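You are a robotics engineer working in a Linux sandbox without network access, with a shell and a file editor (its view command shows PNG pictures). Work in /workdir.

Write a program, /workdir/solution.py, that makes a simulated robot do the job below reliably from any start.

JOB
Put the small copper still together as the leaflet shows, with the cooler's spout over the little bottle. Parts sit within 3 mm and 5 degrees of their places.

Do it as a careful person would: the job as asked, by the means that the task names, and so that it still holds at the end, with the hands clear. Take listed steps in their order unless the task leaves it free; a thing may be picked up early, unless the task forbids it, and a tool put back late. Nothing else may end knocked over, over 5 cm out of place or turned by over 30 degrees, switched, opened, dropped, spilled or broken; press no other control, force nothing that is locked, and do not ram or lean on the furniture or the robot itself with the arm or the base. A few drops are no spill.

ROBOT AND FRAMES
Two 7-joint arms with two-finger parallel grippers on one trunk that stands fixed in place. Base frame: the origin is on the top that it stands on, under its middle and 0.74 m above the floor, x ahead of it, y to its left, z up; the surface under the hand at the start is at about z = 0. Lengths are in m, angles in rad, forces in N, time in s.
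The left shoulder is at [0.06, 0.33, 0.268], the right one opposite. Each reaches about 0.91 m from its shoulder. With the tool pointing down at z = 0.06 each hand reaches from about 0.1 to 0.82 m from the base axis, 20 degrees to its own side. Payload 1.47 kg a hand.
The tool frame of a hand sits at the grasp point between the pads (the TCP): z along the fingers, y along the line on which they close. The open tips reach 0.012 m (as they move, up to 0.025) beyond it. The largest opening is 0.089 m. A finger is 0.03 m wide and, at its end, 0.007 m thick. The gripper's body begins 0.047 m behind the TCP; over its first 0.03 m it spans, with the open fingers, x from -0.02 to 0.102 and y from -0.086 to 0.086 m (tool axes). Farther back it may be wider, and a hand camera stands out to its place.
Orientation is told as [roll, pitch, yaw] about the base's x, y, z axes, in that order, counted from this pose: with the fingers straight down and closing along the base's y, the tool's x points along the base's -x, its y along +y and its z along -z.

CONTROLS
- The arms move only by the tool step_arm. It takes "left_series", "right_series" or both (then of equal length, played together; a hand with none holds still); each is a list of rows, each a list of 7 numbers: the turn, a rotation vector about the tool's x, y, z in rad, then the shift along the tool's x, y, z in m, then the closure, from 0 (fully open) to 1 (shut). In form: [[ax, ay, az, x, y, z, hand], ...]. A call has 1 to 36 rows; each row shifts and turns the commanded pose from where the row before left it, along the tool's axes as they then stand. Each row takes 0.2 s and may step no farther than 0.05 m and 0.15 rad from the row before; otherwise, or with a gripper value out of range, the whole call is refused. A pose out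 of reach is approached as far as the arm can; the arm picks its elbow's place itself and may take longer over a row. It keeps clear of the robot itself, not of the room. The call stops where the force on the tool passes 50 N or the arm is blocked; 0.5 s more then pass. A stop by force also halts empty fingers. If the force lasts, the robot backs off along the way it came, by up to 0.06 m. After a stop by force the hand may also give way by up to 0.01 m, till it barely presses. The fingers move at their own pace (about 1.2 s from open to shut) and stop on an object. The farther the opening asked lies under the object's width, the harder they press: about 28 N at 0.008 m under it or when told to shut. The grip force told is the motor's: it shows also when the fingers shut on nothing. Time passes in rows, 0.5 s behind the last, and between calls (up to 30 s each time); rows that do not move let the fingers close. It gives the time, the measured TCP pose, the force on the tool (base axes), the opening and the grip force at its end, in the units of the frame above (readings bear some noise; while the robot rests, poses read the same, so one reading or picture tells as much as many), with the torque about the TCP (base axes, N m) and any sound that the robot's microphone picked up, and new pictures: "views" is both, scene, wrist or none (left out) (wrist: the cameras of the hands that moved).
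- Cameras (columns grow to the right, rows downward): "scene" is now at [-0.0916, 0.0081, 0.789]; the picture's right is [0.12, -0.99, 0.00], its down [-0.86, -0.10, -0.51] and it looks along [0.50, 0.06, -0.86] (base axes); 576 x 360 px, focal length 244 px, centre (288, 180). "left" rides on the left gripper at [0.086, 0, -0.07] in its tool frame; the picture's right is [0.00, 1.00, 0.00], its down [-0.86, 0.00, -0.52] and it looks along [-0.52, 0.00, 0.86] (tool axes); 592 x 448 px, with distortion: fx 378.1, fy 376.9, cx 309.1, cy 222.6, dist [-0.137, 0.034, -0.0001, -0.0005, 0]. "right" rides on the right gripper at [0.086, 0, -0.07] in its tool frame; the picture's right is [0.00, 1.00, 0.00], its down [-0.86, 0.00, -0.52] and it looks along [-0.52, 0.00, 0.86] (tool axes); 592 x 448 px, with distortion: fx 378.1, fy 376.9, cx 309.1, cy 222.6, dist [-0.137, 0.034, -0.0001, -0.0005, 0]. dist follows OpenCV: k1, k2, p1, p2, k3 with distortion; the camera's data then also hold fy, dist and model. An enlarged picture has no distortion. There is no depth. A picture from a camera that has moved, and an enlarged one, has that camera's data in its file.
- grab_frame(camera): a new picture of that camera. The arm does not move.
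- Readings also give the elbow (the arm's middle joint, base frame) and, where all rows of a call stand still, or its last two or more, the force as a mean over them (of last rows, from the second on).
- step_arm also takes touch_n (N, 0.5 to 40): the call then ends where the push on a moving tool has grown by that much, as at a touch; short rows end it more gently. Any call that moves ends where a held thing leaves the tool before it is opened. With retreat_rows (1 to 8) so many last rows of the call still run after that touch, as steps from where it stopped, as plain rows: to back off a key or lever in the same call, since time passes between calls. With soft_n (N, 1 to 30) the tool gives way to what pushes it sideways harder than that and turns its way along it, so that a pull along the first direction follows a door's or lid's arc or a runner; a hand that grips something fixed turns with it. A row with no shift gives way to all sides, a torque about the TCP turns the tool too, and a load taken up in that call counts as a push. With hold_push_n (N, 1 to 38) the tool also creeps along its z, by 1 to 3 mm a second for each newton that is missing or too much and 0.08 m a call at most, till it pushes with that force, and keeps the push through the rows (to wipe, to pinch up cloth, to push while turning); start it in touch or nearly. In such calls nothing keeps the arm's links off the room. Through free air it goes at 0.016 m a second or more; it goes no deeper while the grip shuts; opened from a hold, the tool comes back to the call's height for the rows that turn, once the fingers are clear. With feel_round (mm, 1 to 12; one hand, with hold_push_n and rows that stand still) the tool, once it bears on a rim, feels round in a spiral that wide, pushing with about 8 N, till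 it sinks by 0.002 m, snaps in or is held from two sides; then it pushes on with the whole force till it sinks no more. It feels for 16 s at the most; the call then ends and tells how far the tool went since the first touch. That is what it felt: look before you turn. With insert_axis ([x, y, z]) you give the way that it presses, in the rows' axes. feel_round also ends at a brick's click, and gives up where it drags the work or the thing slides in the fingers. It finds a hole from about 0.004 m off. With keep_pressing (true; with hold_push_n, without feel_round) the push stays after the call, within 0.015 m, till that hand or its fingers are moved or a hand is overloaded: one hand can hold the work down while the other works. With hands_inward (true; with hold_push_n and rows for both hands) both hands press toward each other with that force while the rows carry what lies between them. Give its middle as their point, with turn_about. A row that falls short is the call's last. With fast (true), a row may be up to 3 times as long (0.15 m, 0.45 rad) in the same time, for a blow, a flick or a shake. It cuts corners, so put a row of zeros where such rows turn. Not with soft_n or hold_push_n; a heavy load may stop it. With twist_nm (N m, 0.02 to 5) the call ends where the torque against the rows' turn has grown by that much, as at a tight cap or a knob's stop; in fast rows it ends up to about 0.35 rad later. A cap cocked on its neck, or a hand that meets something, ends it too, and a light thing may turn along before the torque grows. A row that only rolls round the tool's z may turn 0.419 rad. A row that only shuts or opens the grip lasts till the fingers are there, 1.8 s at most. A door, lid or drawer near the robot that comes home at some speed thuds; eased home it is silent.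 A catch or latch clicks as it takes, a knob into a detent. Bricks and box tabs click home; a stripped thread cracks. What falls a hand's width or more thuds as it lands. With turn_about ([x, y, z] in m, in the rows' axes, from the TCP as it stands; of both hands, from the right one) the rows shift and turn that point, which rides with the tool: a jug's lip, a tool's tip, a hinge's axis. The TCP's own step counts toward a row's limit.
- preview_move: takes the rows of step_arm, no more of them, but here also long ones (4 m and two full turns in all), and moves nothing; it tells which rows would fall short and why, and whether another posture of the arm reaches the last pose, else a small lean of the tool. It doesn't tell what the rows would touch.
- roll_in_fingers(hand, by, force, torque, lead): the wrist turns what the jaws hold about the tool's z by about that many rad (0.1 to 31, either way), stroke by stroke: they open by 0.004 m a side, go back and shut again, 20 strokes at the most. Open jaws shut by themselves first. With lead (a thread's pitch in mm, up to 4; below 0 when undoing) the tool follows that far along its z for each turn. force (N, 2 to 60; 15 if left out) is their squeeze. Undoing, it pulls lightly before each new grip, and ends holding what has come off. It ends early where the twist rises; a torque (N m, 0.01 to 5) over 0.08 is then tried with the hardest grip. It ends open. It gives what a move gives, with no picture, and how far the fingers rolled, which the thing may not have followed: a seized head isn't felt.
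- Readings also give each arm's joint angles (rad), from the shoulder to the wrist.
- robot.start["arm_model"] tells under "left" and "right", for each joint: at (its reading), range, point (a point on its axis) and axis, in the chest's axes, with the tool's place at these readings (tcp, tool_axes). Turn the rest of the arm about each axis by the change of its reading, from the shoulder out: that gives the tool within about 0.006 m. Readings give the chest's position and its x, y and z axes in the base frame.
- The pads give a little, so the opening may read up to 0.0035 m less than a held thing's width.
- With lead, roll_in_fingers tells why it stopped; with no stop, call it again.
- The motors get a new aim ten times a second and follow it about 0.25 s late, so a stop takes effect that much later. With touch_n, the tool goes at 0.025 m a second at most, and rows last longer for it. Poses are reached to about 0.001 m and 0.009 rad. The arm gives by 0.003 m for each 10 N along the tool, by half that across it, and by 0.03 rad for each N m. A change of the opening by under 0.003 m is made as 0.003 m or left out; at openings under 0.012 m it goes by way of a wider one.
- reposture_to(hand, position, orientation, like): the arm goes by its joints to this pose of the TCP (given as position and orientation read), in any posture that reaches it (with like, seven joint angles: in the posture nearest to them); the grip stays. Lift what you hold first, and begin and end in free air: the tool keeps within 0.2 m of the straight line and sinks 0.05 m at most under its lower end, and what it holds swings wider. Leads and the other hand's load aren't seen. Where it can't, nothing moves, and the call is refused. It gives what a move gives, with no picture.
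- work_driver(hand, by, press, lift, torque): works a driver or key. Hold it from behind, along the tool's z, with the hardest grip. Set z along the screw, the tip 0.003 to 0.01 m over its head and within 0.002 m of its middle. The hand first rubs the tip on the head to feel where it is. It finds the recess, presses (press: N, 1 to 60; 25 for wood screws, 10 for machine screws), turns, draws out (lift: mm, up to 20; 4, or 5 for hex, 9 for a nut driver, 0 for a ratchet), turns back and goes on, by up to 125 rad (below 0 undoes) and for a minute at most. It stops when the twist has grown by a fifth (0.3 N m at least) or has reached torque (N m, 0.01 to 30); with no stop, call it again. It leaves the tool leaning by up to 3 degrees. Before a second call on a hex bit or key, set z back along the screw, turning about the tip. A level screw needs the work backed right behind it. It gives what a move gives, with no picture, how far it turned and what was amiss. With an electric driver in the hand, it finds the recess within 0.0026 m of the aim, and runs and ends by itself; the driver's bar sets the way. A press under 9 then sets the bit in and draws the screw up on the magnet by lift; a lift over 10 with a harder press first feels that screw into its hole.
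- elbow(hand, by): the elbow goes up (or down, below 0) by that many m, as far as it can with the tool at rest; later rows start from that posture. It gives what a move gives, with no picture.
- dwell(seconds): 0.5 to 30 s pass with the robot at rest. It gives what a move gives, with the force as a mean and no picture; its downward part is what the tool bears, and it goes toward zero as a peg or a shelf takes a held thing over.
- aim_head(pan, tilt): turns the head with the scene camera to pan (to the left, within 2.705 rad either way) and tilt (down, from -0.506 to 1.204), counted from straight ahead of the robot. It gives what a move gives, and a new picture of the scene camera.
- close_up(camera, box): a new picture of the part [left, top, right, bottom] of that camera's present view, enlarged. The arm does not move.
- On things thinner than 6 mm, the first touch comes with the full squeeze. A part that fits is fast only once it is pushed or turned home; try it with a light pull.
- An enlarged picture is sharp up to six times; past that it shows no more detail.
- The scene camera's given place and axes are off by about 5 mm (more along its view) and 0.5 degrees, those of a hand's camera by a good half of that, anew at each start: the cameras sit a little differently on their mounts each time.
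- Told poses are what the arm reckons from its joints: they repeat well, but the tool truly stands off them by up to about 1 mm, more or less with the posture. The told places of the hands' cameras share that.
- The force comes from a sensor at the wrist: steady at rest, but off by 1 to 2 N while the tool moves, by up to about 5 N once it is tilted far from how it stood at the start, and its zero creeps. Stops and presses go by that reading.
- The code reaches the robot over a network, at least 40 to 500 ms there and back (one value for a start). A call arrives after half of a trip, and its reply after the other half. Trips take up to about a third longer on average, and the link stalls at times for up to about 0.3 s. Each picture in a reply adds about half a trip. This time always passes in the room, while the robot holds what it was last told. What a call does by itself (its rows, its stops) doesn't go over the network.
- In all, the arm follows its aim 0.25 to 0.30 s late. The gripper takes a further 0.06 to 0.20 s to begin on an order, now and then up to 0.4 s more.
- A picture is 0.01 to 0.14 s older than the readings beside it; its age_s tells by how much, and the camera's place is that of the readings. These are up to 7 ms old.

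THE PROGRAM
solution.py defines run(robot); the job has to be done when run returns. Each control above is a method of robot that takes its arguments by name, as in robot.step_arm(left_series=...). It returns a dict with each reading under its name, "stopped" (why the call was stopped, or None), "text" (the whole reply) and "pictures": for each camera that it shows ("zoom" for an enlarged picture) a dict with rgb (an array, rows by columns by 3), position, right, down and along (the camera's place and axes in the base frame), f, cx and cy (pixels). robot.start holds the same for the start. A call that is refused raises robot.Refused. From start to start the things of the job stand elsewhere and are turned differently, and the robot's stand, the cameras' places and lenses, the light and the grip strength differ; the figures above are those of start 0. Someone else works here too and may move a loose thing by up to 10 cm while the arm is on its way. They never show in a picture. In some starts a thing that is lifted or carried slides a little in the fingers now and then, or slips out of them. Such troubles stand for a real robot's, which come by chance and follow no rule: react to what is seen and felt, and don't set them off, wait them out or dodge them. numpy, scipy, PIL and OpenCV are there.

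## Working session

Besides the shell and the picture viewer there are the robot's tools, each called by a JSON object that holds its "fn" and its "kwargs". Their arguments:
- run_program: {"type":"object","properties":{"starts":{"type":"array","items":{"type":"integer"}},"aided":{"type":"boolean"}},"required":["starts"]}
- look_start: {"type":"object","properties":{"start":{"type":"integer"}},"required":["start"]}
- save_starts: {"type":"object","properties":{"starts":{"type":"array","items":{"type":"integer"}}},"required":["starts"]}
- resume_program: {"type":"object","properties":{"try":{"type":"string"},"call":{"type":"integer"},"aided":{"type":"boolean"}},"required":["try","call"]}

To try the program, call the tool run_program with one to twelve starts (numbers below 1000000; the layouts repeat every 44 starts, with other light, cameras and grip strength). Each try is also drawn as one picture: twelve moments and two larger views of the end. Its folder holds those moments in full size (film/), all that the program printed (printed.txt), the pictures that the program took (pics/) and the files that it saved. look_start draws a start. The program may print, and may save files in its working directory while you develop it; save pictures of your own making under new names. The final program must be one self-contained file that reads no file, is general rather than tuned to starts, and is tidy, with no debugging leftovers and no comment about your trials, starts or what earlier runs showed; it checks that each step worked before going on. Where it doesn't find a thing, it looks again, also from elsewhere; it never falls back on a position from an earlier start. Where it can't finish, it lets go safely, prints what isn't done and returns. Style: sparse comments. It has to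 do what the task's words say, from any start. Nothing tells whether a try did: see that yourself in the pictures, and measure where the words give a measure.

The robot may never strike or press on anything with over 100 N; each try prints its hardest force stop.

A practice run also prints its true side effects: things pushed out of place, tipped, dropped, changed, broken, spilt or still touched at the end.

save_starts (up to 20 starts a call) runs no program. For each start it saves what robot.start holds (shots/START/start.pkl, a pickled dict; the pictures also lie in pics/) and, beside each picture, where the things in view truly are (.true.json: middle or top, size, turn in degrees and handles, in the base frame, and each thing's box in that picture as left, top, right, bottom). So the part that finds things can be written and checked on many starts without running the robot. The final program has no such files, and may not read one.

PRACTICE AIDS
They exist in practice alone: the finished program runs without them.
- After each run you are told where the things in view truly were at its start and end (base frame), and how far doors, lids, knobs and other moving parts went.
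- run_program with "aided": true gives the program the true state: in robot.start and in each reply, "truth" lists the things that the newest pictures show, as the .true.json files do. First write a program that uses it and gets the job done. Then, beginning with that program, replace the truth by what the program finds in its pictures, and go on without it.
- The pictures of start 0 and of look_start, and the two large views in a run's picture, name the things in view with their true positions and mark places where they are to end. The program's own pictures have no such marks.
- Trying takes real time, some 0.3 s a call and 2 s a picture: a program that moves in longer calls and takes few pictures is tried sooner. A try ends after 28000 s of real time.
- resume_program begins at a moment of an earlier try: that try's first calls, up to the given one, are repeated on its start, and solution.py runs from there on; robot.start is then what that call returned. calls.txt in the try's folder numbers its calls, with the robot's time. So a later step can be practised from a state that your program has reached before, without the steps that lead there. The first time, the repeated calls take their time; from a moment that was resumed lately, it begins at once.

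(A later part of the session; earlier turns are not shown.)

```bash
cd /workdir && ls . src dev && wc -l src/*.py && cat src/a_geometry.py
```

```text
.:
dev
pics
runs
shots
solution.py
src
start0
tab.py

dev:
base0.py
build.sh
calib.py
colours.py
find1.py
meas.py
mont.py
plan1.py
prep.py
refine.py
refparts.py
sol.py
views.py
world0.py
world1.py

src:
a_geometry.py
b_models.py
c_edges.py
d_search.py
e_arm.py
f_rig.py
g_world.py
h_plan.py
  301 src/a_geometry.py
  123 src/b_models.py
  212 src/c_edges.py
  158 src/d_search.py
   73 src/e_arm.py
   99 src/f_rig.py
  150 src/g_world.py
  222 src/h_plan.py
 1338 total
"""Puts the small copper still together in the order of its leaflet."""
from copy import copy
from dataclasses import dataclass
from functools import cached_property, lru_cache
from itertools import islice, product

import cv2
import numpy as np
from scipy.ndimage import gaussian_filter, maximum_filter
from scipy.spatial.distance import cdist
from scipy.spatial.transform import Rotation

MM = 0.001
UP = np.array([0.0, 0.0, 1.0])
DOWNWARD = np.diag([-1.0, 1.0, -1.0])


# ---------------------------------------------------------------- frames

def unit(v):
    v = np.asarray(v, float)
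    return v / np.maximum(np.linalg.norm(v, axis=-1, keepdims=True), 1e-12)


def rot(vector):
    return Rotation.from_rotvec(vector).as_matrix()


def rotvec(matrix):
    return Rotation.from_matrix(matrix).as_rotvec()


def frame(position=(0, 0, 0), axes=np.eye(3)):
    position, axes = np.asarray(position, float), np.asarray(axes, float)
    out = np.zeros(np.broadcast_shapes(position.shape[:-1], axes.shape[:-2]) + (4, 4))
    out[..., :3, :3], out[..., :3, 3], out[..., 3, 3] = axes, position, 1
    return out


def apply(pose, points):
    return np.asarray(points) @ np.swapaxes(pose[..., :3, :3], -1, -2) + (
        pose[:3, 3] if pose.ndim == 2 else pose[..., None, :3, 3])


def inverse(pose):
    back = np.swapaxes(pose[..., :3, :3], -1, -2)
    return frame(-(back @ pose[..., :3, 3:])[..., 0], back)


def shifted(pose, by):
    return frame(pose[..., :3, 3] + by, pose[..., :3, :3])


def spin(angle):
    return frame(axes=rot(np.multiply.outer(angle, UP)))


def swing(a, b):
    """The smallest rotation that takes direction a to direction b."""
    axis = np.cross(a, b)
    sine = np.linalg.norm(axis, axis=-1, keepdims=True)
    axis = np.where(sine < 1e-9, [1.0, 0, 0], unit(axis))
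    return rot(axis * np.arctan2(sine, np.sum(a * b, axis=-1, keepdims=True)))


def angle_between(a, b):
    return np.arccos(np.clip(np.sum(unit(a) * unit(b), axis=-1), -1, 1))


def wrap(angle):
    return (angle + np.pi) % (2 * np.pi) - np.pi


def heading(v):
    return np.arctan2(v[..., 1], v[..., 0])


def around(angle):
    return np.stack([np.cos(angle), np.sin(angle), np.zeros_like(angle)], -1)


def to_polyline(points, corners):
    """Distance of points to each piece of a polyline."""
    start, along = corners[:-1], np.diff(corners, axis=0)
    offset = points[..., None, :] - start
    share = np.clip(np.sum(offset * along, -1) / np.sum(along ** 2, -1), 0, 1)
    return np.linalg.norm(offset - share[..., None] * along, axis=-1)


def lattice(*axes):
    return np.stack(np.meshgrid(*axes, indexing="ij"), -1)


def ramp(x, low, high):
    return np.clip((x - low) / (high - low), 0, 1)


def spaced(a, b, pitch):
    count = max(1, int(round(np.linalg.norm(b - a) / pitch)))
    return a + np.outer((np.arange(count) + 0.5) / count, b - a)


# ---------------------------------------------------------------- solids
# Each gives its signed distance, balls (x, y, z, radius) that stand for it in collision checks, and its edges as
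# seen from an eye: points, tangents and outward normals.

class Lathe:
    """Solid of revolution. The outline (r, z in mm) runs counterclockwise; paint has a letter for each piece."""
    CELL = 0.4 * MM

    def __init__(self, outline, paint, at=(0, 0, 0)):
        self.outline = np.array(outline, float) * MM
        self.paint, self.at = paint, np.array(at, float) * MM
        along = unit(np.diff(self.outline, axis=0))
        self.normals = np.stack([along[:, 1], -along[:, 0]], -1)
        self.low = np.array([0, self.outline[:, 1].min() - 8 * MM])
        self.high = self.outline.max(0) + 8 * MM
        self.field = None
        reach = np.array([self.outline[:, 0].max()] * 2)
        self.bounds = self.at + [[*-reach, self.outline[:, 1].min()], [*reach, self.outline[:, 1].max()]]

    def _cells(self, points):
        if self.field is None:
            grid = lattice(*[np.arange(a, b + 2 * self.CELL, self.CELL) for a, b in zip(self.low, self.high)])
            gaps = to_polyline(grid, self.outline)
            corners = np.round((self.outline - self.low)[:, ::-1] / self.CELL * 16).astype(np.int32)
            inside = cv2.fillPoly(np.zeros(grid.shape[:2], np.uint8), [corners], 1, shift=4)
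            self.field = np.where(inside, -1, 1) * gaps.min(-1)
            self.letters = np.array(list(self.paint))[gaps.argmin(-1)]
        p = points - self.at
        r, z = np.hypot(p[..., 0], p[..., 1]), p[..., 2]
        rc, zc = np.minimum(r, self.high[0]), np.clip(z, self.low[1], self.high[1])
        cells = (rc / self.CELL + 0.5).astype(int), ((zc - self.low[1]) / self.CELL + 0.5).astype(int)
        return cells, np.hypot(r - rc, z - zc)

    def distance(self, points):
        cells, beyond = self._cells(points)
        return self.field[cells] + beyond

    def colour(self, points):
        cells, _ = self._cells(points)
        return self.letters[cells]

    def balls(self):
        rings = np.concatenate([self.outline] + [spaced(a, b, 12 * MM) for a, b in zip(self.outline, self.outline[1:])
                                                 if np.linalg.norm(b - a) > 14 * MM])
        points = [r * around(np.linspace(0, 2 * np.pi, int(r * 600) + 1, endpoint=False)) + z * UP for r, z in rings]
        return np.pad(np.concatenate(points) + self.at, ((0, 0), (0, 1)))

    def edges(self, eye, pitch):
        eye = eye - self.at
        span, bearing = max(np.hypot(*eye[:2]), 1e-6), heading(eye)
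        ends, normals = self.outline, self.normals
        found = []
        for a, b, (nr, nz) in zip(ends[:-1], ends[1:], normals):
            cosine = (nr * a[0] - nz * (eye[2] - a[1])) / (nr * span) if nr > 1e-3 else 2
            if abs(cosine) < 1 and np.linalg.norm(b - a) > 2.5 * MM:
                rz = spaced(a, b, pitch)
                for side in (-1, 1):
                    out = around(bearing + side * np.arccos(cosine))
                    found.append((rz @ [out, UP], np.tile(unit(b - a) @ [out, UP], (len(rz), 1)),
                                  np.tile(nr * out + nz * UP, (len(rz), 1))))
        closed = ends[0, 0] > 0
        for i in range(0 if closed else 1, len(ends) - 1):
            (r, z), before, after = ends[i], normals[i - 1], normals[i]
            out = around(np.linspace(0, 2 * np.pi, max(8, int(2 * np.pi * r / pitch)), endpoint=False))
            points = r * out + z * UP
            faces = [np.sum((n[0] * out + n[1] * UP) * (eye - points), -1) > 0 for n in (before, after)]
            crease = before @ after < 0.6 or self.paint[i - 1] != self.paint[i]
            keep = (faces[0] != faces[1]) | (faces[0] & crease)
            mean = unit(before + after)
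            found.append((points[keep], np.cross(UP, out[keep]), mean[0] * out[keep] + mean[1] * UP))
        points, tangents, outward = map(np.concatenate, zip(*found))
        return points + self.at, tangents, outward


class Tube:
    def __init__(self, centre_line, radius, paint):
        self.line, self.radius, self.paint = np.array(centre_line, float) * MM, radius * MM, paint
        self.bounds = np.array([self.line.min(0) - self.radius, self.line.max(0) + self.radius])

    def distance(self, points):
        gap = to_polyline(points, self.line).min(-1) - self.radius
        for end, inner in (self.line[:2], self.line[:-3:-1]):
            past = (points - end) @ unit(end - inner)
            near = np.linalg.norm(points - end, axis=-1) < 2 * self.radius
            gap = np.where(near, np.maximum(gap, past), gap)
        return gap

    def colour(self, points):
        return np.full(points.shape[:-1], self.paint)

    def samples(self, pitch):
        runs = [spaced(a, b, pitch) for a, b in zip(self.line[:-1], self.line[1:])]
        along = np.repeat(unit(np.diff(self.line, axis=0)), [len(r) for r in runs], axis=0)
        return np.concatenate(runs), along

    def balls(self):
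        return np.pad(self.samples(self.radius)[0], ((0, 0), (0, 1)), constant_values=self.radius)

    def edges(self, eye, pitch):
        centres, along = self.samples(pitch)
        side = unit(np.cross(along, eye - centres))
        found = [(centres + s * self.radius * side, along, s * side) for s in (-1, 1)]
        for end, inner in (self.line[:2], self.line[:-3:-1]):
            axis = unit(end - inner)
            count = max(8, int(4 * np.pi * self.radius / pitch))
            out = around(np.linspace(0, 2 * np.pi, count, endpoint=False)) @ swing(UP, axis).T
            out = out[(out @ (eye - end) > 0) | (axis @ (eye - end) > 0)]
            found.append((end + self.radius * out, np.cross(axis, out), unit(out + axis)))
        return tuple(map(np.concatenate, zip(*found)))


class Block:
    """Box between two corners (mm), with round wells (x, y, radius, floor height) sunk from its top."""

    def __init__(self, low, high, paint="w", wells=()):
        self.bounds, self.paint = np.array([low, high], float) * MM, paint
        self.wells = np.array(wells, float).reshape(-1, 4) * MM

    def distance(self, points):
        q = np.abs(points - self.bounds.mean(0)) - np.diff(self.bounds, axis=0)[0] / 2
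        gap = np.linalg.norm(np.maximum(q, 0), axis=-1) + np.minimum(q.max(-1), 0)
        for x, y, radius, floor in self.wells:
            within = radius - np.hypot(points[..., 0] - x, points[..., 1] - y)
            gap = np.maximum(gap, np.minimum(within, points[..., 2] - floor))
        return gap

    def colour(self, points):
        return np.full(points.shape[:-1], self.paint)

    def balls(self):
        radius = min(np.ptp(self.bounds, axis=0).min() / 2, 12 * MM)
        pitch = max(1.5 * radius, 8 * MM)
        grid = lattice(*[np.linspace(a, b, int(np.ceil((b - a - 1e-6) / pitch)) + 1)
                         for a, b in zip(self.bounds[0] + radius, self.bounds[1] - radius)])
        return np.pad(grid.reshape(-1, 3), ((0, 0), (0, 1)), constant_values=radius)

    def edges(self, eye, pitch):
        (x0, y0, _), (x1, y1, top) = self.bounds
        ring = np.array([[x0, y0, top], [x1, y0, top], [x1, y1, top], [x0, y1, top], [x0, y0, top]])
        found = []
        for a, b in zip(ring[:-1], ring[1:]):
            points, along = spaced(a, b, 2 * pitch), unit(b - a)
            found.append((points, np.tile(along, (len(points), 1)),
                          np.tile(unit(np.cross(along, UP) + UP), (len(points), 1))))
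        for x, y, radius, _ in self.wells:
            rim = min([top] + [w[3] for w in self.wells if w[2] > radius and np.hypot(w[0] - x, w[1] - y) < radius])
            out = around(np.linspace(0, 2 * np.pi, int(2 * np.pi * radius / pitch), endpoint=False))
            found.append(([x, y, rim] + radius * out, np.cross(UP, out), unit(UP - out)))
        return tuple(map(np.concatenate, zip(*found)))


class Balls:
    def __init__(self, balls):
        self.centres, self.radii = balls[:, :3], balls[:, 3]
        self.bounds = np.array([(self.centres - balls[:, 3:]).min(0), (self.centres + balls[:, 3:]).max(0)])

    def distance(self, points):
        gaps = cdist(points.reshape(-1, 3), self.centres) - self.radii
        return gaps.min(-1).reshape(points.shape[:-1])

    def balls(self):
        return np.column_stack([self.centres, self.radii])


class Shape:
    def __init__(self, *solids):
        self.solids = solids
        corners = np.concatenate([s.bounds for s in solids])
        self.bounds = np.array([corners.min(0), corners.max(0)])
        self.middle = self.bounds.mean(0)
        self.radius = np.linalg.norm(self.bounds[1] - self.middle)

    def distance(self, points):
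        return np.min([s.distance(points) for s in self.solids], axis=0)

    def colour(self, points):
        nearest = np.argmin([s.distance(points) for s in self.solids], axis=0)
        return np.choose(nearest, [s.colour(points) for s in self.solids])

    @cached_property
    def balls(self):
        return np.concatenate([s.balls() for s in self.solids])

    def edges(self, eye, pitch):
        return tuple(map(np.concatenate, zip(*[s.edges(eye, pitch) for s in self.solids])))

    def blocks(self, points, eye):
        """Which of the points this shape hides from the eye."""
        hidden = np.zeros(len(points), bool)
        rays = eye - points
        rays[np.abs(rays) < 1e-9] = 1e-9
        for solid in self.solids:
            cuts = (solid.bounds[:, None] - points) / rays
            enter, leave = np.maximum(cuts.min(0).max(-1), 0), np.minimum(cuts.max(0).min(-1), 1)
            cross = np.flatnonzero((enter < leave) & ~hidden)
            if len(cross):
                steps = np.linspace(enter[cross], leave[cross], 40 if isinstance(solid, Lathe) else 20)
                hidden[cross] = solid.distance(points[cross] + steps[..., None] * rays[cross]).min(0) < -0.1 * MM
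        return hidden
```

```bash
cd /workdir && cat src/b_models.py src/c_edges.py
```

```text
# ---------------------------------------------------------------- the kit (mm)
# Paints: c copper, b brass, k black, u blue, v lavender, w wood or anything else.

TABLE = np.array([[0.0, -0.52], [0.62, 0.6]])
BOARD_TOP, PLATE_TOP = 12, 34
FIRE_WELL, BOTTLE_WELL, CUP = (4.6, 59.9), (-36.3, -70.1), (21.9, -70.1)

# The stand's frame lies on the table under its middle, with x along its short side, from the bottle to the cup.
STAND = Shape(
    Block((-61.8, -114.8, BOARD_TOP), (61.8, 114.8, PLATE_TOP),
          wells=[(*FIRE_WELL, 29.5, 24), (*FIRE_WELL, 18.1, 18), (*BOTTLE_WELL, 14.5, 22)]),
    Lathe([(0, 34), (20, 34), (20, 39), (11.5, 47), (15, 80), (11.5, 104), (18, 112), (18, 119), (31.9, 119),
           (31.9, 131.8), (29.8, 131.8), (28.5, 121), (0, 121)], "wwwwwwwbbbbb", (*CUP, 0)))
BOARD = Shape(Block((-115, -360, 0), (135, 360, BOARD_TOP)))
HOLDER = Shape(Block((69, -331, BOARD_TOP), (102, -171, 42.5)),
               Lathe([(0, 42), (10, 42), (10, 64), (0, 64)], "www", (85, -184, 0)))

# The leaflet stands like a tent. Its frame lies in the middle of its front foot.
LEAFLET_FACE, LEAFLET_BACK = Shape(Block((0, -212, 0), (40, 212, 283))), Shape(Block((96, -212, 0), (195, 212, 267)))
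LEAFLET_LEAN = frame(axes=rot([0, 0.35, 0]))

# The robot's own fixed parts, and the furniture behind the table.
TRUNK = Shape(Lathe([(0, 0), (52, 0), (52, 100), (0, 100)], "www"), Block((-40, -30, 60), (62, 30, 140)),
              *[Lathe([(0, 0), (65, 0), (65, 12), (50, 20), (52, 150), (66, 200), (66, 300), (0, 320)], "w" * 7,
                      (60, y, 0)) for y in (-330, 330)])
MAST = Shape(Block((-130, -35, 100), (15, 35, 850)))
FURNITURE = Shape(Block((-500, -1000, -100), (1200, 1000, 0)), Block((635, -100, 0), (1200, 700, 185)))


def bend(centre, radius, start, end, plane):
    angles = np.radians(np.linspace(start, end, 6))
    return list(np.array(centre) + radius * np.stack([np.cos(angles), np.sin(angles)], -1) @ np.array(plane))


class Part:
    """hue is the paint that gives it away; grips are the round stretches (radius, from z, to z) to hold it by."""

    def __init__(self, name, hue, grips, *solids):
        self.name, self.hue, self.grips = name, hue, np.array(grips, float) * MM
        self.shape, self.body = Shape(*solids), Shape(solids[0])
        self.round = len(solids) == 1
        self.paints = sorted(set("".join(s.paint for s in solids)) - {"w"})


XZ = [(1, 0, 0), (0, 0, 1)]
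BURNER = Part("burner", "b", [(5, 28.5, 35.8), (17.5, 2, 22)], Lathe(
    [(0, 0), (15.7, 0), (17.5, 2), (17.5, 21.8), (9, 28), (5, 28), (5, 35.8), (2.4, 35.8), (1.9, 43.4), (0, 43.4)],
    "bbbbbbbww"))
DRUM = Part("drum", "k", [(28.8, 2, 55)], Lathe(
    [(25.9, 0), (27.3, 0), (28.8, 2), (28.8, 55.2), (25.9, 55.2), (25.9, 0)], "kkkkk"))
BOILER = Part("boiler", "c", [(26.5, 62, 83.5)], Lathe(
    [(0, 0), (23.3, 0), (24.8, 2), (24.8, 6.5), (32.5, 6.5), (41, 16.5), (44.3, 28.5), (46.2, 29.5), (46.2, 32.5),
     (44.5, 33.5), (43.2, 44.5), (35, 56), (26.5, 61.5), (26.5, 83.6), (24.6, 83.6), (23.5, 81), (23.5, 61.5),
     (0, 61.5)], "ccccccbbbcccccccc"))
COLUMN = Part("column", "cv", [(26.5, 11, 52)], Lathe(
    [(0, 0), (21, 0), (22.5, 2), (22.5, 11), (26.5, 11), (26.5, 36), (26.5, 52), (24.6, 52), (23.5, 49),
     (23.5, 38), (0, 38)], "bbbbbccccv"))
HEAD = Part("head", "c", [(9, 58.5, 74), (28.9, 20, 32)], Lathe(
    [(0, 0), (21, 0), (22.5, 2), (22.5, 11), (26.4, 11), (28.9, 20.5), (28.9, 32), (22.8, 45.5), (9, 58.2), (9, 74),
     (6.8, 74), (5.5, 71), (5.5, 60), (0, 60)], "ccccccccbbbbc"))
BOTTLE = Part("bottle", "u", [(14, 2, 39.5), (8, 50, 60)], Lathe(
    [(0, 0), (12.3, 0), (14, 2), (14, 39.5), (8, 50), (8, 60), (6, 60), (6, 48), (0, 48)], "uuuuuuuu"))
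COOLER = Part("cooler", "c", [(27, 2, 80), (9, 81.5, 96)], Lathe(
    [(0, 0), (25.2, 0), (26.9, 2), (26.9, 35.5), (27.9, 37.5), (26.9, 39.5), (26.9, 68.7), (27.9, 70.7), (26.9, 72.7),
     (26.9, 80.7), (9, 80.7), (9, 96), (6.8, 96), (5.5, 93), (5.5, 82), (0, 82)], "cccbbcbbccbbbbc"),
    Tube([(26, 0, 25.3), *bend((48, 0, 13.4), 10, 87, 0, XZ), (58, 0, 3)], 2.5, "b"))
# The pipe's z runs along its handle toward the short leg, and its legs point along x.
PIPE = Part("pipe", "c", [(9, -22, 22)], Lathe([(0, -22.2), (9, -22.2), (9, 22.2), (0, 22.2)], "www"),
            Tube([(88, 0, -65.7), *bend((24.5, 0, -41.2), 24.5, 270, 180, XZ),
                  *bend((24.5, 0, 41.2), 24.5, 180, 90, XZ), (51, 0, 65.7)], 4.2, "c"))
PARTS = (BURNER, DRUM, BOILER, COLUMN, HEAD, BOTTLE, COOLER, PIPE)

SOCKET_DEPTH = 0.013


def pipe_between(short_end, long_end):
    """The pipe's pose with its legs at two points, the short one's height deciding."""
    along = unit((short_end - long_end) * [1, 1, 0])
    return frame((short_end + long_end) / 2 * [1, 1, 0] + (short_end[2] + 0.051) * UP,
                 np.column_stack([-UP, np.cross(along, -UP), along]))


def on_stand(spot, height):
    return frame(np.array([*spot, height]) * MM)


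SEATS = {BURNER: on_stand(FIRE_WELL, 18), DRUM: on_stand(FIRE_WELL, 24), BOILER: on_stand(FIRE_WELL, 72.7),
         COLUMN: on_stand(FIRE_WELL, 145.3), HEAD: on_stand(FIRE_WELL, 186.3), BOTTLE: on_stand(BOTTLE_WELL, 22),
         COOLER: on_stand(CUP, 121) @ spin(np.pi)}
SEATS[PIPE] = pipe_between(SEATS[HEAD][:3, 3] + (0.074 - SOCKET_DEPTH) * UP, SEATS[COOLER][:3, 3])
PIPE_IN_HOLDER = pipe_between(np.array([85, -184.3, 49]) * MM, np.array([85, -315.7, 12]) * MM)


def fingertip(width):
    """How far the tips reach beyond the TCP at an opening."""
    return np.sqrt(0.055 ** 2 - (0.0355 - (0.089 - width) / 2) ** 2) - 0.030


@lru_cache(200)
def gripper(width, margin=0):
    half, tip = width / 2 / MM, fingertip(width) / MM
    corners = [((-22, -52, -80), (22, 52, -47)), ((-40, -54, -160), (40, 54, -80))]
    for side in (-1, 1):
        for x, inner, outer, back, front in ((16, 0, 7, 45, 0), (10, 6, 13.5, 47, 8), (16, -2, 21, 74, 44),
                                             (13, 11, 46, 99, 56)):
            y = sorted((side * (half + inner), side * (half + outer)))
            corners.append(((-x, y[0], tip - back), (x, y[1], tip - front)))
    return Shape(*[Block(np.subtract(low, margin), np.add(high, margin)) for low, high in corners])


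CAMERA = Shape(Block((66, -26, -104), (112, 26, -50)), Block((35, -16, -135), (95, 16, -85)))
FULL_OPENING, GAPE = 0.089, 0.02


@lru_cache(200)
def hand_balls(width):
    """The hand with its fingers on a thing of that width, and opened to take it."""
    opened = gripper(min(width + GAPE, FULL_OPENING))
    balls = np.concatenate([gripper(width).balls, Shape(*opened.solids[2:]).balls, CAMERA.balls])
    balls[:, 3] += 4 * MM * (balls[:, 2] < -0.04)
    return balls


# ---------------------------------------------------------------- pictures and edge fitting

class View:
    """An undistorted picture, with the camera's pose and the things known to stand in front of it."""

    def __init__(self, camera, picture, mount, masks=()):
        self.camera, self.picture, self.mount, self.masks = camera, picture, mount, list(masks)
        self.rgb = np.asarray(picture["rgb"], np.float32)
        self.told = frame(picture["position"], Rotation.from_matrix(
            np.array([picture["right"], picture["down"], picture["along"]]).T).as_matrix())
        self.f, self.centre = picture["f"], np.array([picture["cx"], picture["cy"]]) - 0.5
        self.size = np.array(self.rgb.shape[1::-1])
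        self.cache = {}

    @property
    def pose(self):
        return self.told @ self.mount[self.camera]

    @property
    def eye(self):
        return self.pose[:3, 3]

    def remounted(self, mount):
        view = copy(self)
        view.mount = mount
        return view

    def masked(self, *things):
        return View(self.camera, self.picture, self.mount, self.masks + list(things))

    def pixels(self, local):
        return self.centre + self.f * local[..., :2] / np.maximum(local[..., 2:], 1e-3)

    def project(self, points):
        return self.pixels(apply(inverse(self.pose), points))

    def contains(self, pixels, margin=0):
        return np.all((pixels >= margin) & (pixels <= self.size - 1 - margin), -1)

    def on_plane(self, pixels, height):
        rays = np.concatenate([(pixels - self.centre) / self.f, np.ones_like(pixels[..., :1])], -1) @ self.pose[:3, :3].T
        return self.eye + rays * (height - self.eye[2]) / np.minimum(rays[..., 2:], -1e-3)

    def smooth(self, sigma):
        if sigma not in self.cache:
            self.cache[sigma] = cv2.GaussianBlur(self.rgb, (0, 0), sigma)
        return self.cache[sigma]

    @cached_property
    def clear(self):
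        """1 where the picture shows the table or things on it, 0 where a mask covers them."""
        mask = np.ones(self.rgb.shape[:2], np.uint8)
        for shape, pose in self.masks:
            for solid in shape.solids:
                balls = Shape(solid).balls
                local = apply(inverse(self.pose) @ pose, balls[:, :3])
                front = local[:, 2] > balls[:, 3] + 0.01
                pixels, radii = self.pixels(local[front]), 2 + 1.2 * self.f * balls[front, 3] / local[front, 2]
                for pixel, radius in zip(pixels, radii):
                    cv2.circle(mask, pixel.astype(int), int(radius), 0, -1)
                if front.any() and not isinstance(solid, Balls):
                    cv2.fillConvexPoly(mask, cv2.convexHull(pixels.astype(np.int32)), 0)
        return mask

    @cached_property
    def paints(self):
        """How much each pixel looks like each paint, judged against the wood around it."""
        spots = self.on_plane(lattice(np.arange(0, self.size[0], 4), np.arange(0, self.size[1], 4)), 0)
        table = np.all((spots[..., :2] > TABLE[0]) & (spots[..., :2] < TABLE[1]), -1).T & (self.clear[::4, ::4] > 0)
        wood = np.median(self.rgb[::4, ::4][table | (table.mean() < 0.05)], axis=0)
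        red, light, blue = np.moveaxis(np.log((self.smooth(0.7) + 8) / (wood + 8)), -1, 0)
        red, blue = red - light, blue - light
        warm = red + 0.25 * light
        copper = ramp(warm, 0.1, 0.25)
        lavender = ramp(blue, 0.35, 0.65) * ramp(red, -0.3, -0.1) * ramp(-light, 0, 0.5)
        return dict(c=copper, v=lavender, u=ramp(blue - red, 0.95, 1.15),
                    b=ramp(0.3 * light - blue, 0.1, 0.3) * ramp(-warm, -0.35, -0.2),
                    k=ramp(-light, 0.6, 1.1) * (1 - copper), p=ramp(blue - red, 0.35, 0.55) * ramp(light, -0.1, 0.2))

    @cached_property
    def slopes(self):
        """Edge strength of each pixel, for edges that run in each of eight directions."""
        image = self.smooth(0.9)
        dx, dy = (cv2.Sobel(image, -1, *order, ksize=1) for order in ((1, 0), (0, 1)))
        across = np.array([np.linalg.norm(dy * np.cos(a) - dx * np.sin(a), axis=-1)
                           for a in np.arange(8, dtype=np.float32) * np.pi / 8])
        strength = np.maximum(across - 1.5 * np.roll(across, 4, 0), 0) / (4 + 0.06 * np.linalg.norm(image, axis=-1))
        return strength ** 2 / (strength ** 2 + 1)

    def hidden(self, points, others=()):
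        out = np.zeros(len(points), bool)
        for shape, pose in self.masks + list(others):
            back = inverse(pose)
            out |= shape.blocks(apply(back, points), apply(back, self.eye))
        return out


def nudge(x):
    return frame(x[:3], rot(x[3:6]))


def visible_edges(view, shape, pose, others, count):
    """Points on a shape's edges that a view shows, with their tangents, in the shape's frame."""
    eye = apply(inverse(pose), view.eye)
    points, tangents, outward = shape.edges(eye, min(shape.radius, 0.15) * 12 / count)
    keep = view.contains(view.project(apply(pose, points)), 4)
    points, tangents, lifted = points[keep], tangents[keep], (points + 0.7 * MM * outward)[keep]
    keep = ~shape.blocks(lifted, eye)
    keep[keep] = ~view.hidden(apply(pose, lifted[keep]), others)
    return points[keep], tangents[keep]


def edge_profiles(view, pixels, normals, step, half):
    """How strongly the colour changes across each edge point, at 2 * half + 1 offsets along its normal."""
    offsets = np.arange(-half - 1, half + 2) * step
    image = view.smooth(0.7 if step < 1.5 else 1.2 if step < 3 else 2.0)
    line = pixels[:, None] + offsets[:, None] * normals[:, None]
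    strips = []
    for side in (-1.5, 0, 1.5):
        at = (line + side * step * normals[:, None, ::-1] * [1, -1]).astype(np.float32)
        strips.append(cv2.remap(image, at[..., 0], at[..., 1], cv2.INTER_LINEAR, borderMode=cv2.BORDER_REPLICATE))
    mean = np.mean(strips, axis=0)
    across = np.linalg.norm(mean[:, 2:] - mean[:, :-2], axis=-1)
    lengthwise = np.linalg.norm(strips[2] - strips[0], axis=-1)[:, 1:-1]
    level = np.linalg.norm(mean[:, 1:-1], axis=-1)
    return np.maximum(across - 0.5 * lengthwise, 0) / (4 + 0.06 * level)


def align(sights, spread, reaches, prior=None, start=None, count=300):
    """Adjusts parameters until modelled edges lie on edges in the pictures.

    sights(x) lists (view, shape, pose, other things in the way) for parameters x. spread is how far each may be off,
    reaches how far (m) each round searches, and prior pulls them to zero. Returns x and the share of edges found.
    """
    spread = np.asarray(spread, float)
    x = np.zeros(len(spread)) if start is None else np.array(start, float)
    pull = 1 / np.asarray(10 * spread if prior is None else prior, float)
    random = np.random.default_rng(0)
    half, support = 12, 0.0
    for reach in reaches:
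        trials = [sights(x + 0.02 * d) for d in np.diag(spread)]
        jacobians, profiles, steps = [], [], []
        for i, (view, shape, pose, others) in enumerate(sights(x)):
            points, tangents = visible_edges(view, shape, pose, others, count)
            if len(points) < 5:
                continue
            world = apply(pose, points)
            pixels = view.project(world)
            normals = unit(view.project(apply(pose, points + 1e-4 * tangents)) - pixels)[:, ::-1] * [1, -1]
            step = max(0.5, reach * view.f / np.linalg.norm(world - view.eye, axis=-1).mean() / half)
            moved = [trial[i][0].project(apply(trial[i][2], points)) - pixels for trial in trials]
            jacobians.append(np.sum(np.array(moved) * normals, -1).T / (0.02 * spread) / step)
            profiles.append(edge_profiles(view, pixels, normals, step, half))
            steps.append(np.full(len(points), step))
        if sum(map(len, steps)) < 20:
            return x, 0.0
        jacobian, profile, step = map(np.concatenate, (jacobians, profiles, steps))
        padded = np.pad(profile, ((0, 0), (1, 1)), constant_values=np.inf)
        before, after = padded[:, :-2], padded[:, 2:]
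        peak = (profile > before) & (profile >= after)
        strength = np.where(peak, profile ** 2 / (profile ** 2 + 1), 0)
        with np.errstate(invalid="ignore", divide="ignore"):
            place = np.arange(-half, half + 1) + np.where(peak, (after - before) / (4 * profile - 2 * before - 2 * after), 0)
        change = np.zeros(len(x))
        if reach > 1.5 * MM:
            change = consensus(strength, jacobian, spread * reach / reaches[0], x, pull, random)
        for width in (2.0, 1.5, 1.0, 1.0, 1.0):
            error = place - (jacobian @ change)[:, None]
            weight = strength * np.exp(-0.5 * (error / width) ** 2)
            weight /= weight.sum(1, keepdims=True) + 0.15
            trust = weight.sum(1) * 0.1 / width ** 2
            normal = jacobian.T @ (trust[:, None] * jacobian) + np.diag(pull ** 2)
            change += np.linalg.solve(normal, jacobian.T @ (np.sum(weight * error, 1) * 0.1 / width ** 2)
                                      - pull ** 2 * (x + change))
        x += change
        error = (place - (jacobian @ change)[:, None]) * step[:, None]
        support = np.mean(np.max(strength * np.exp(-0.5 * (error / 1.2) ** 2), 1))
    return x, support


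def consensus(strength, jacobian, spread, x, pull, random):
    """The change of parameters that most edge points agree on, by narrowing random search."""
    half = strength.shape[1] // 2
    chosen = random.permutation(len(strength))[:500]
    strength, jacobian = strength[chosen].astype(np.float32), jacobian[chosen]
    mean, scatter = np.zeros(len(x)), np.diag(spread ** 2)
    for width in (2.0, 1.6, 1.3, 1.0, 1.0):
        table = np.pad(cv2.GaussianBlur(strength, (9, 1), width), ((0, 0), (1, 1)))
        changes = random.multivariate_normal(mean, scatter, 600, method="cholesky")
        changes[0] = mean
        cells = np.clip(np.rint(changes @ jacobian.T).astype(int) + half + 1, 0, 2 * half + 2)
        score = table[np.arange(len(table)), cells].mean(1) * width - 0.002 * np.sum(((x + changes) * pull) ** 2, 1)
        best = changes[np.argsort(-score)[:25]]
        mean, scatter = best[:6].mean(0), 0.8 * np.atleast_2d(np.cov(best.T)) + 0.1 * scatter
    return mean


def fit_pose(shape, pose, views, spread, reaches, others=(), prior=None, pivot=None):
    """Refines a pose from views. spread (3 shifts, 3 turns) is in the axes of pivot, the shape's middle by default."""
    pivot = frame(apply(pose, shape.middle)) if pivot is None else pivot
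    spread = np.asarray(spread, float)
    free = np.diag(spread)[spread > 0] > 0
    within = inverse(pivot) @ pose

    def placed(x):
        return pivot @ nudge(x @ free) @ within

    x, support = align(lambda x: [(view, shape, placed(x), others) for view in views], free @ spread, reaches,
                       None if prior is None else free @ np.asarray(prior, float))
    return placed(x), support
```

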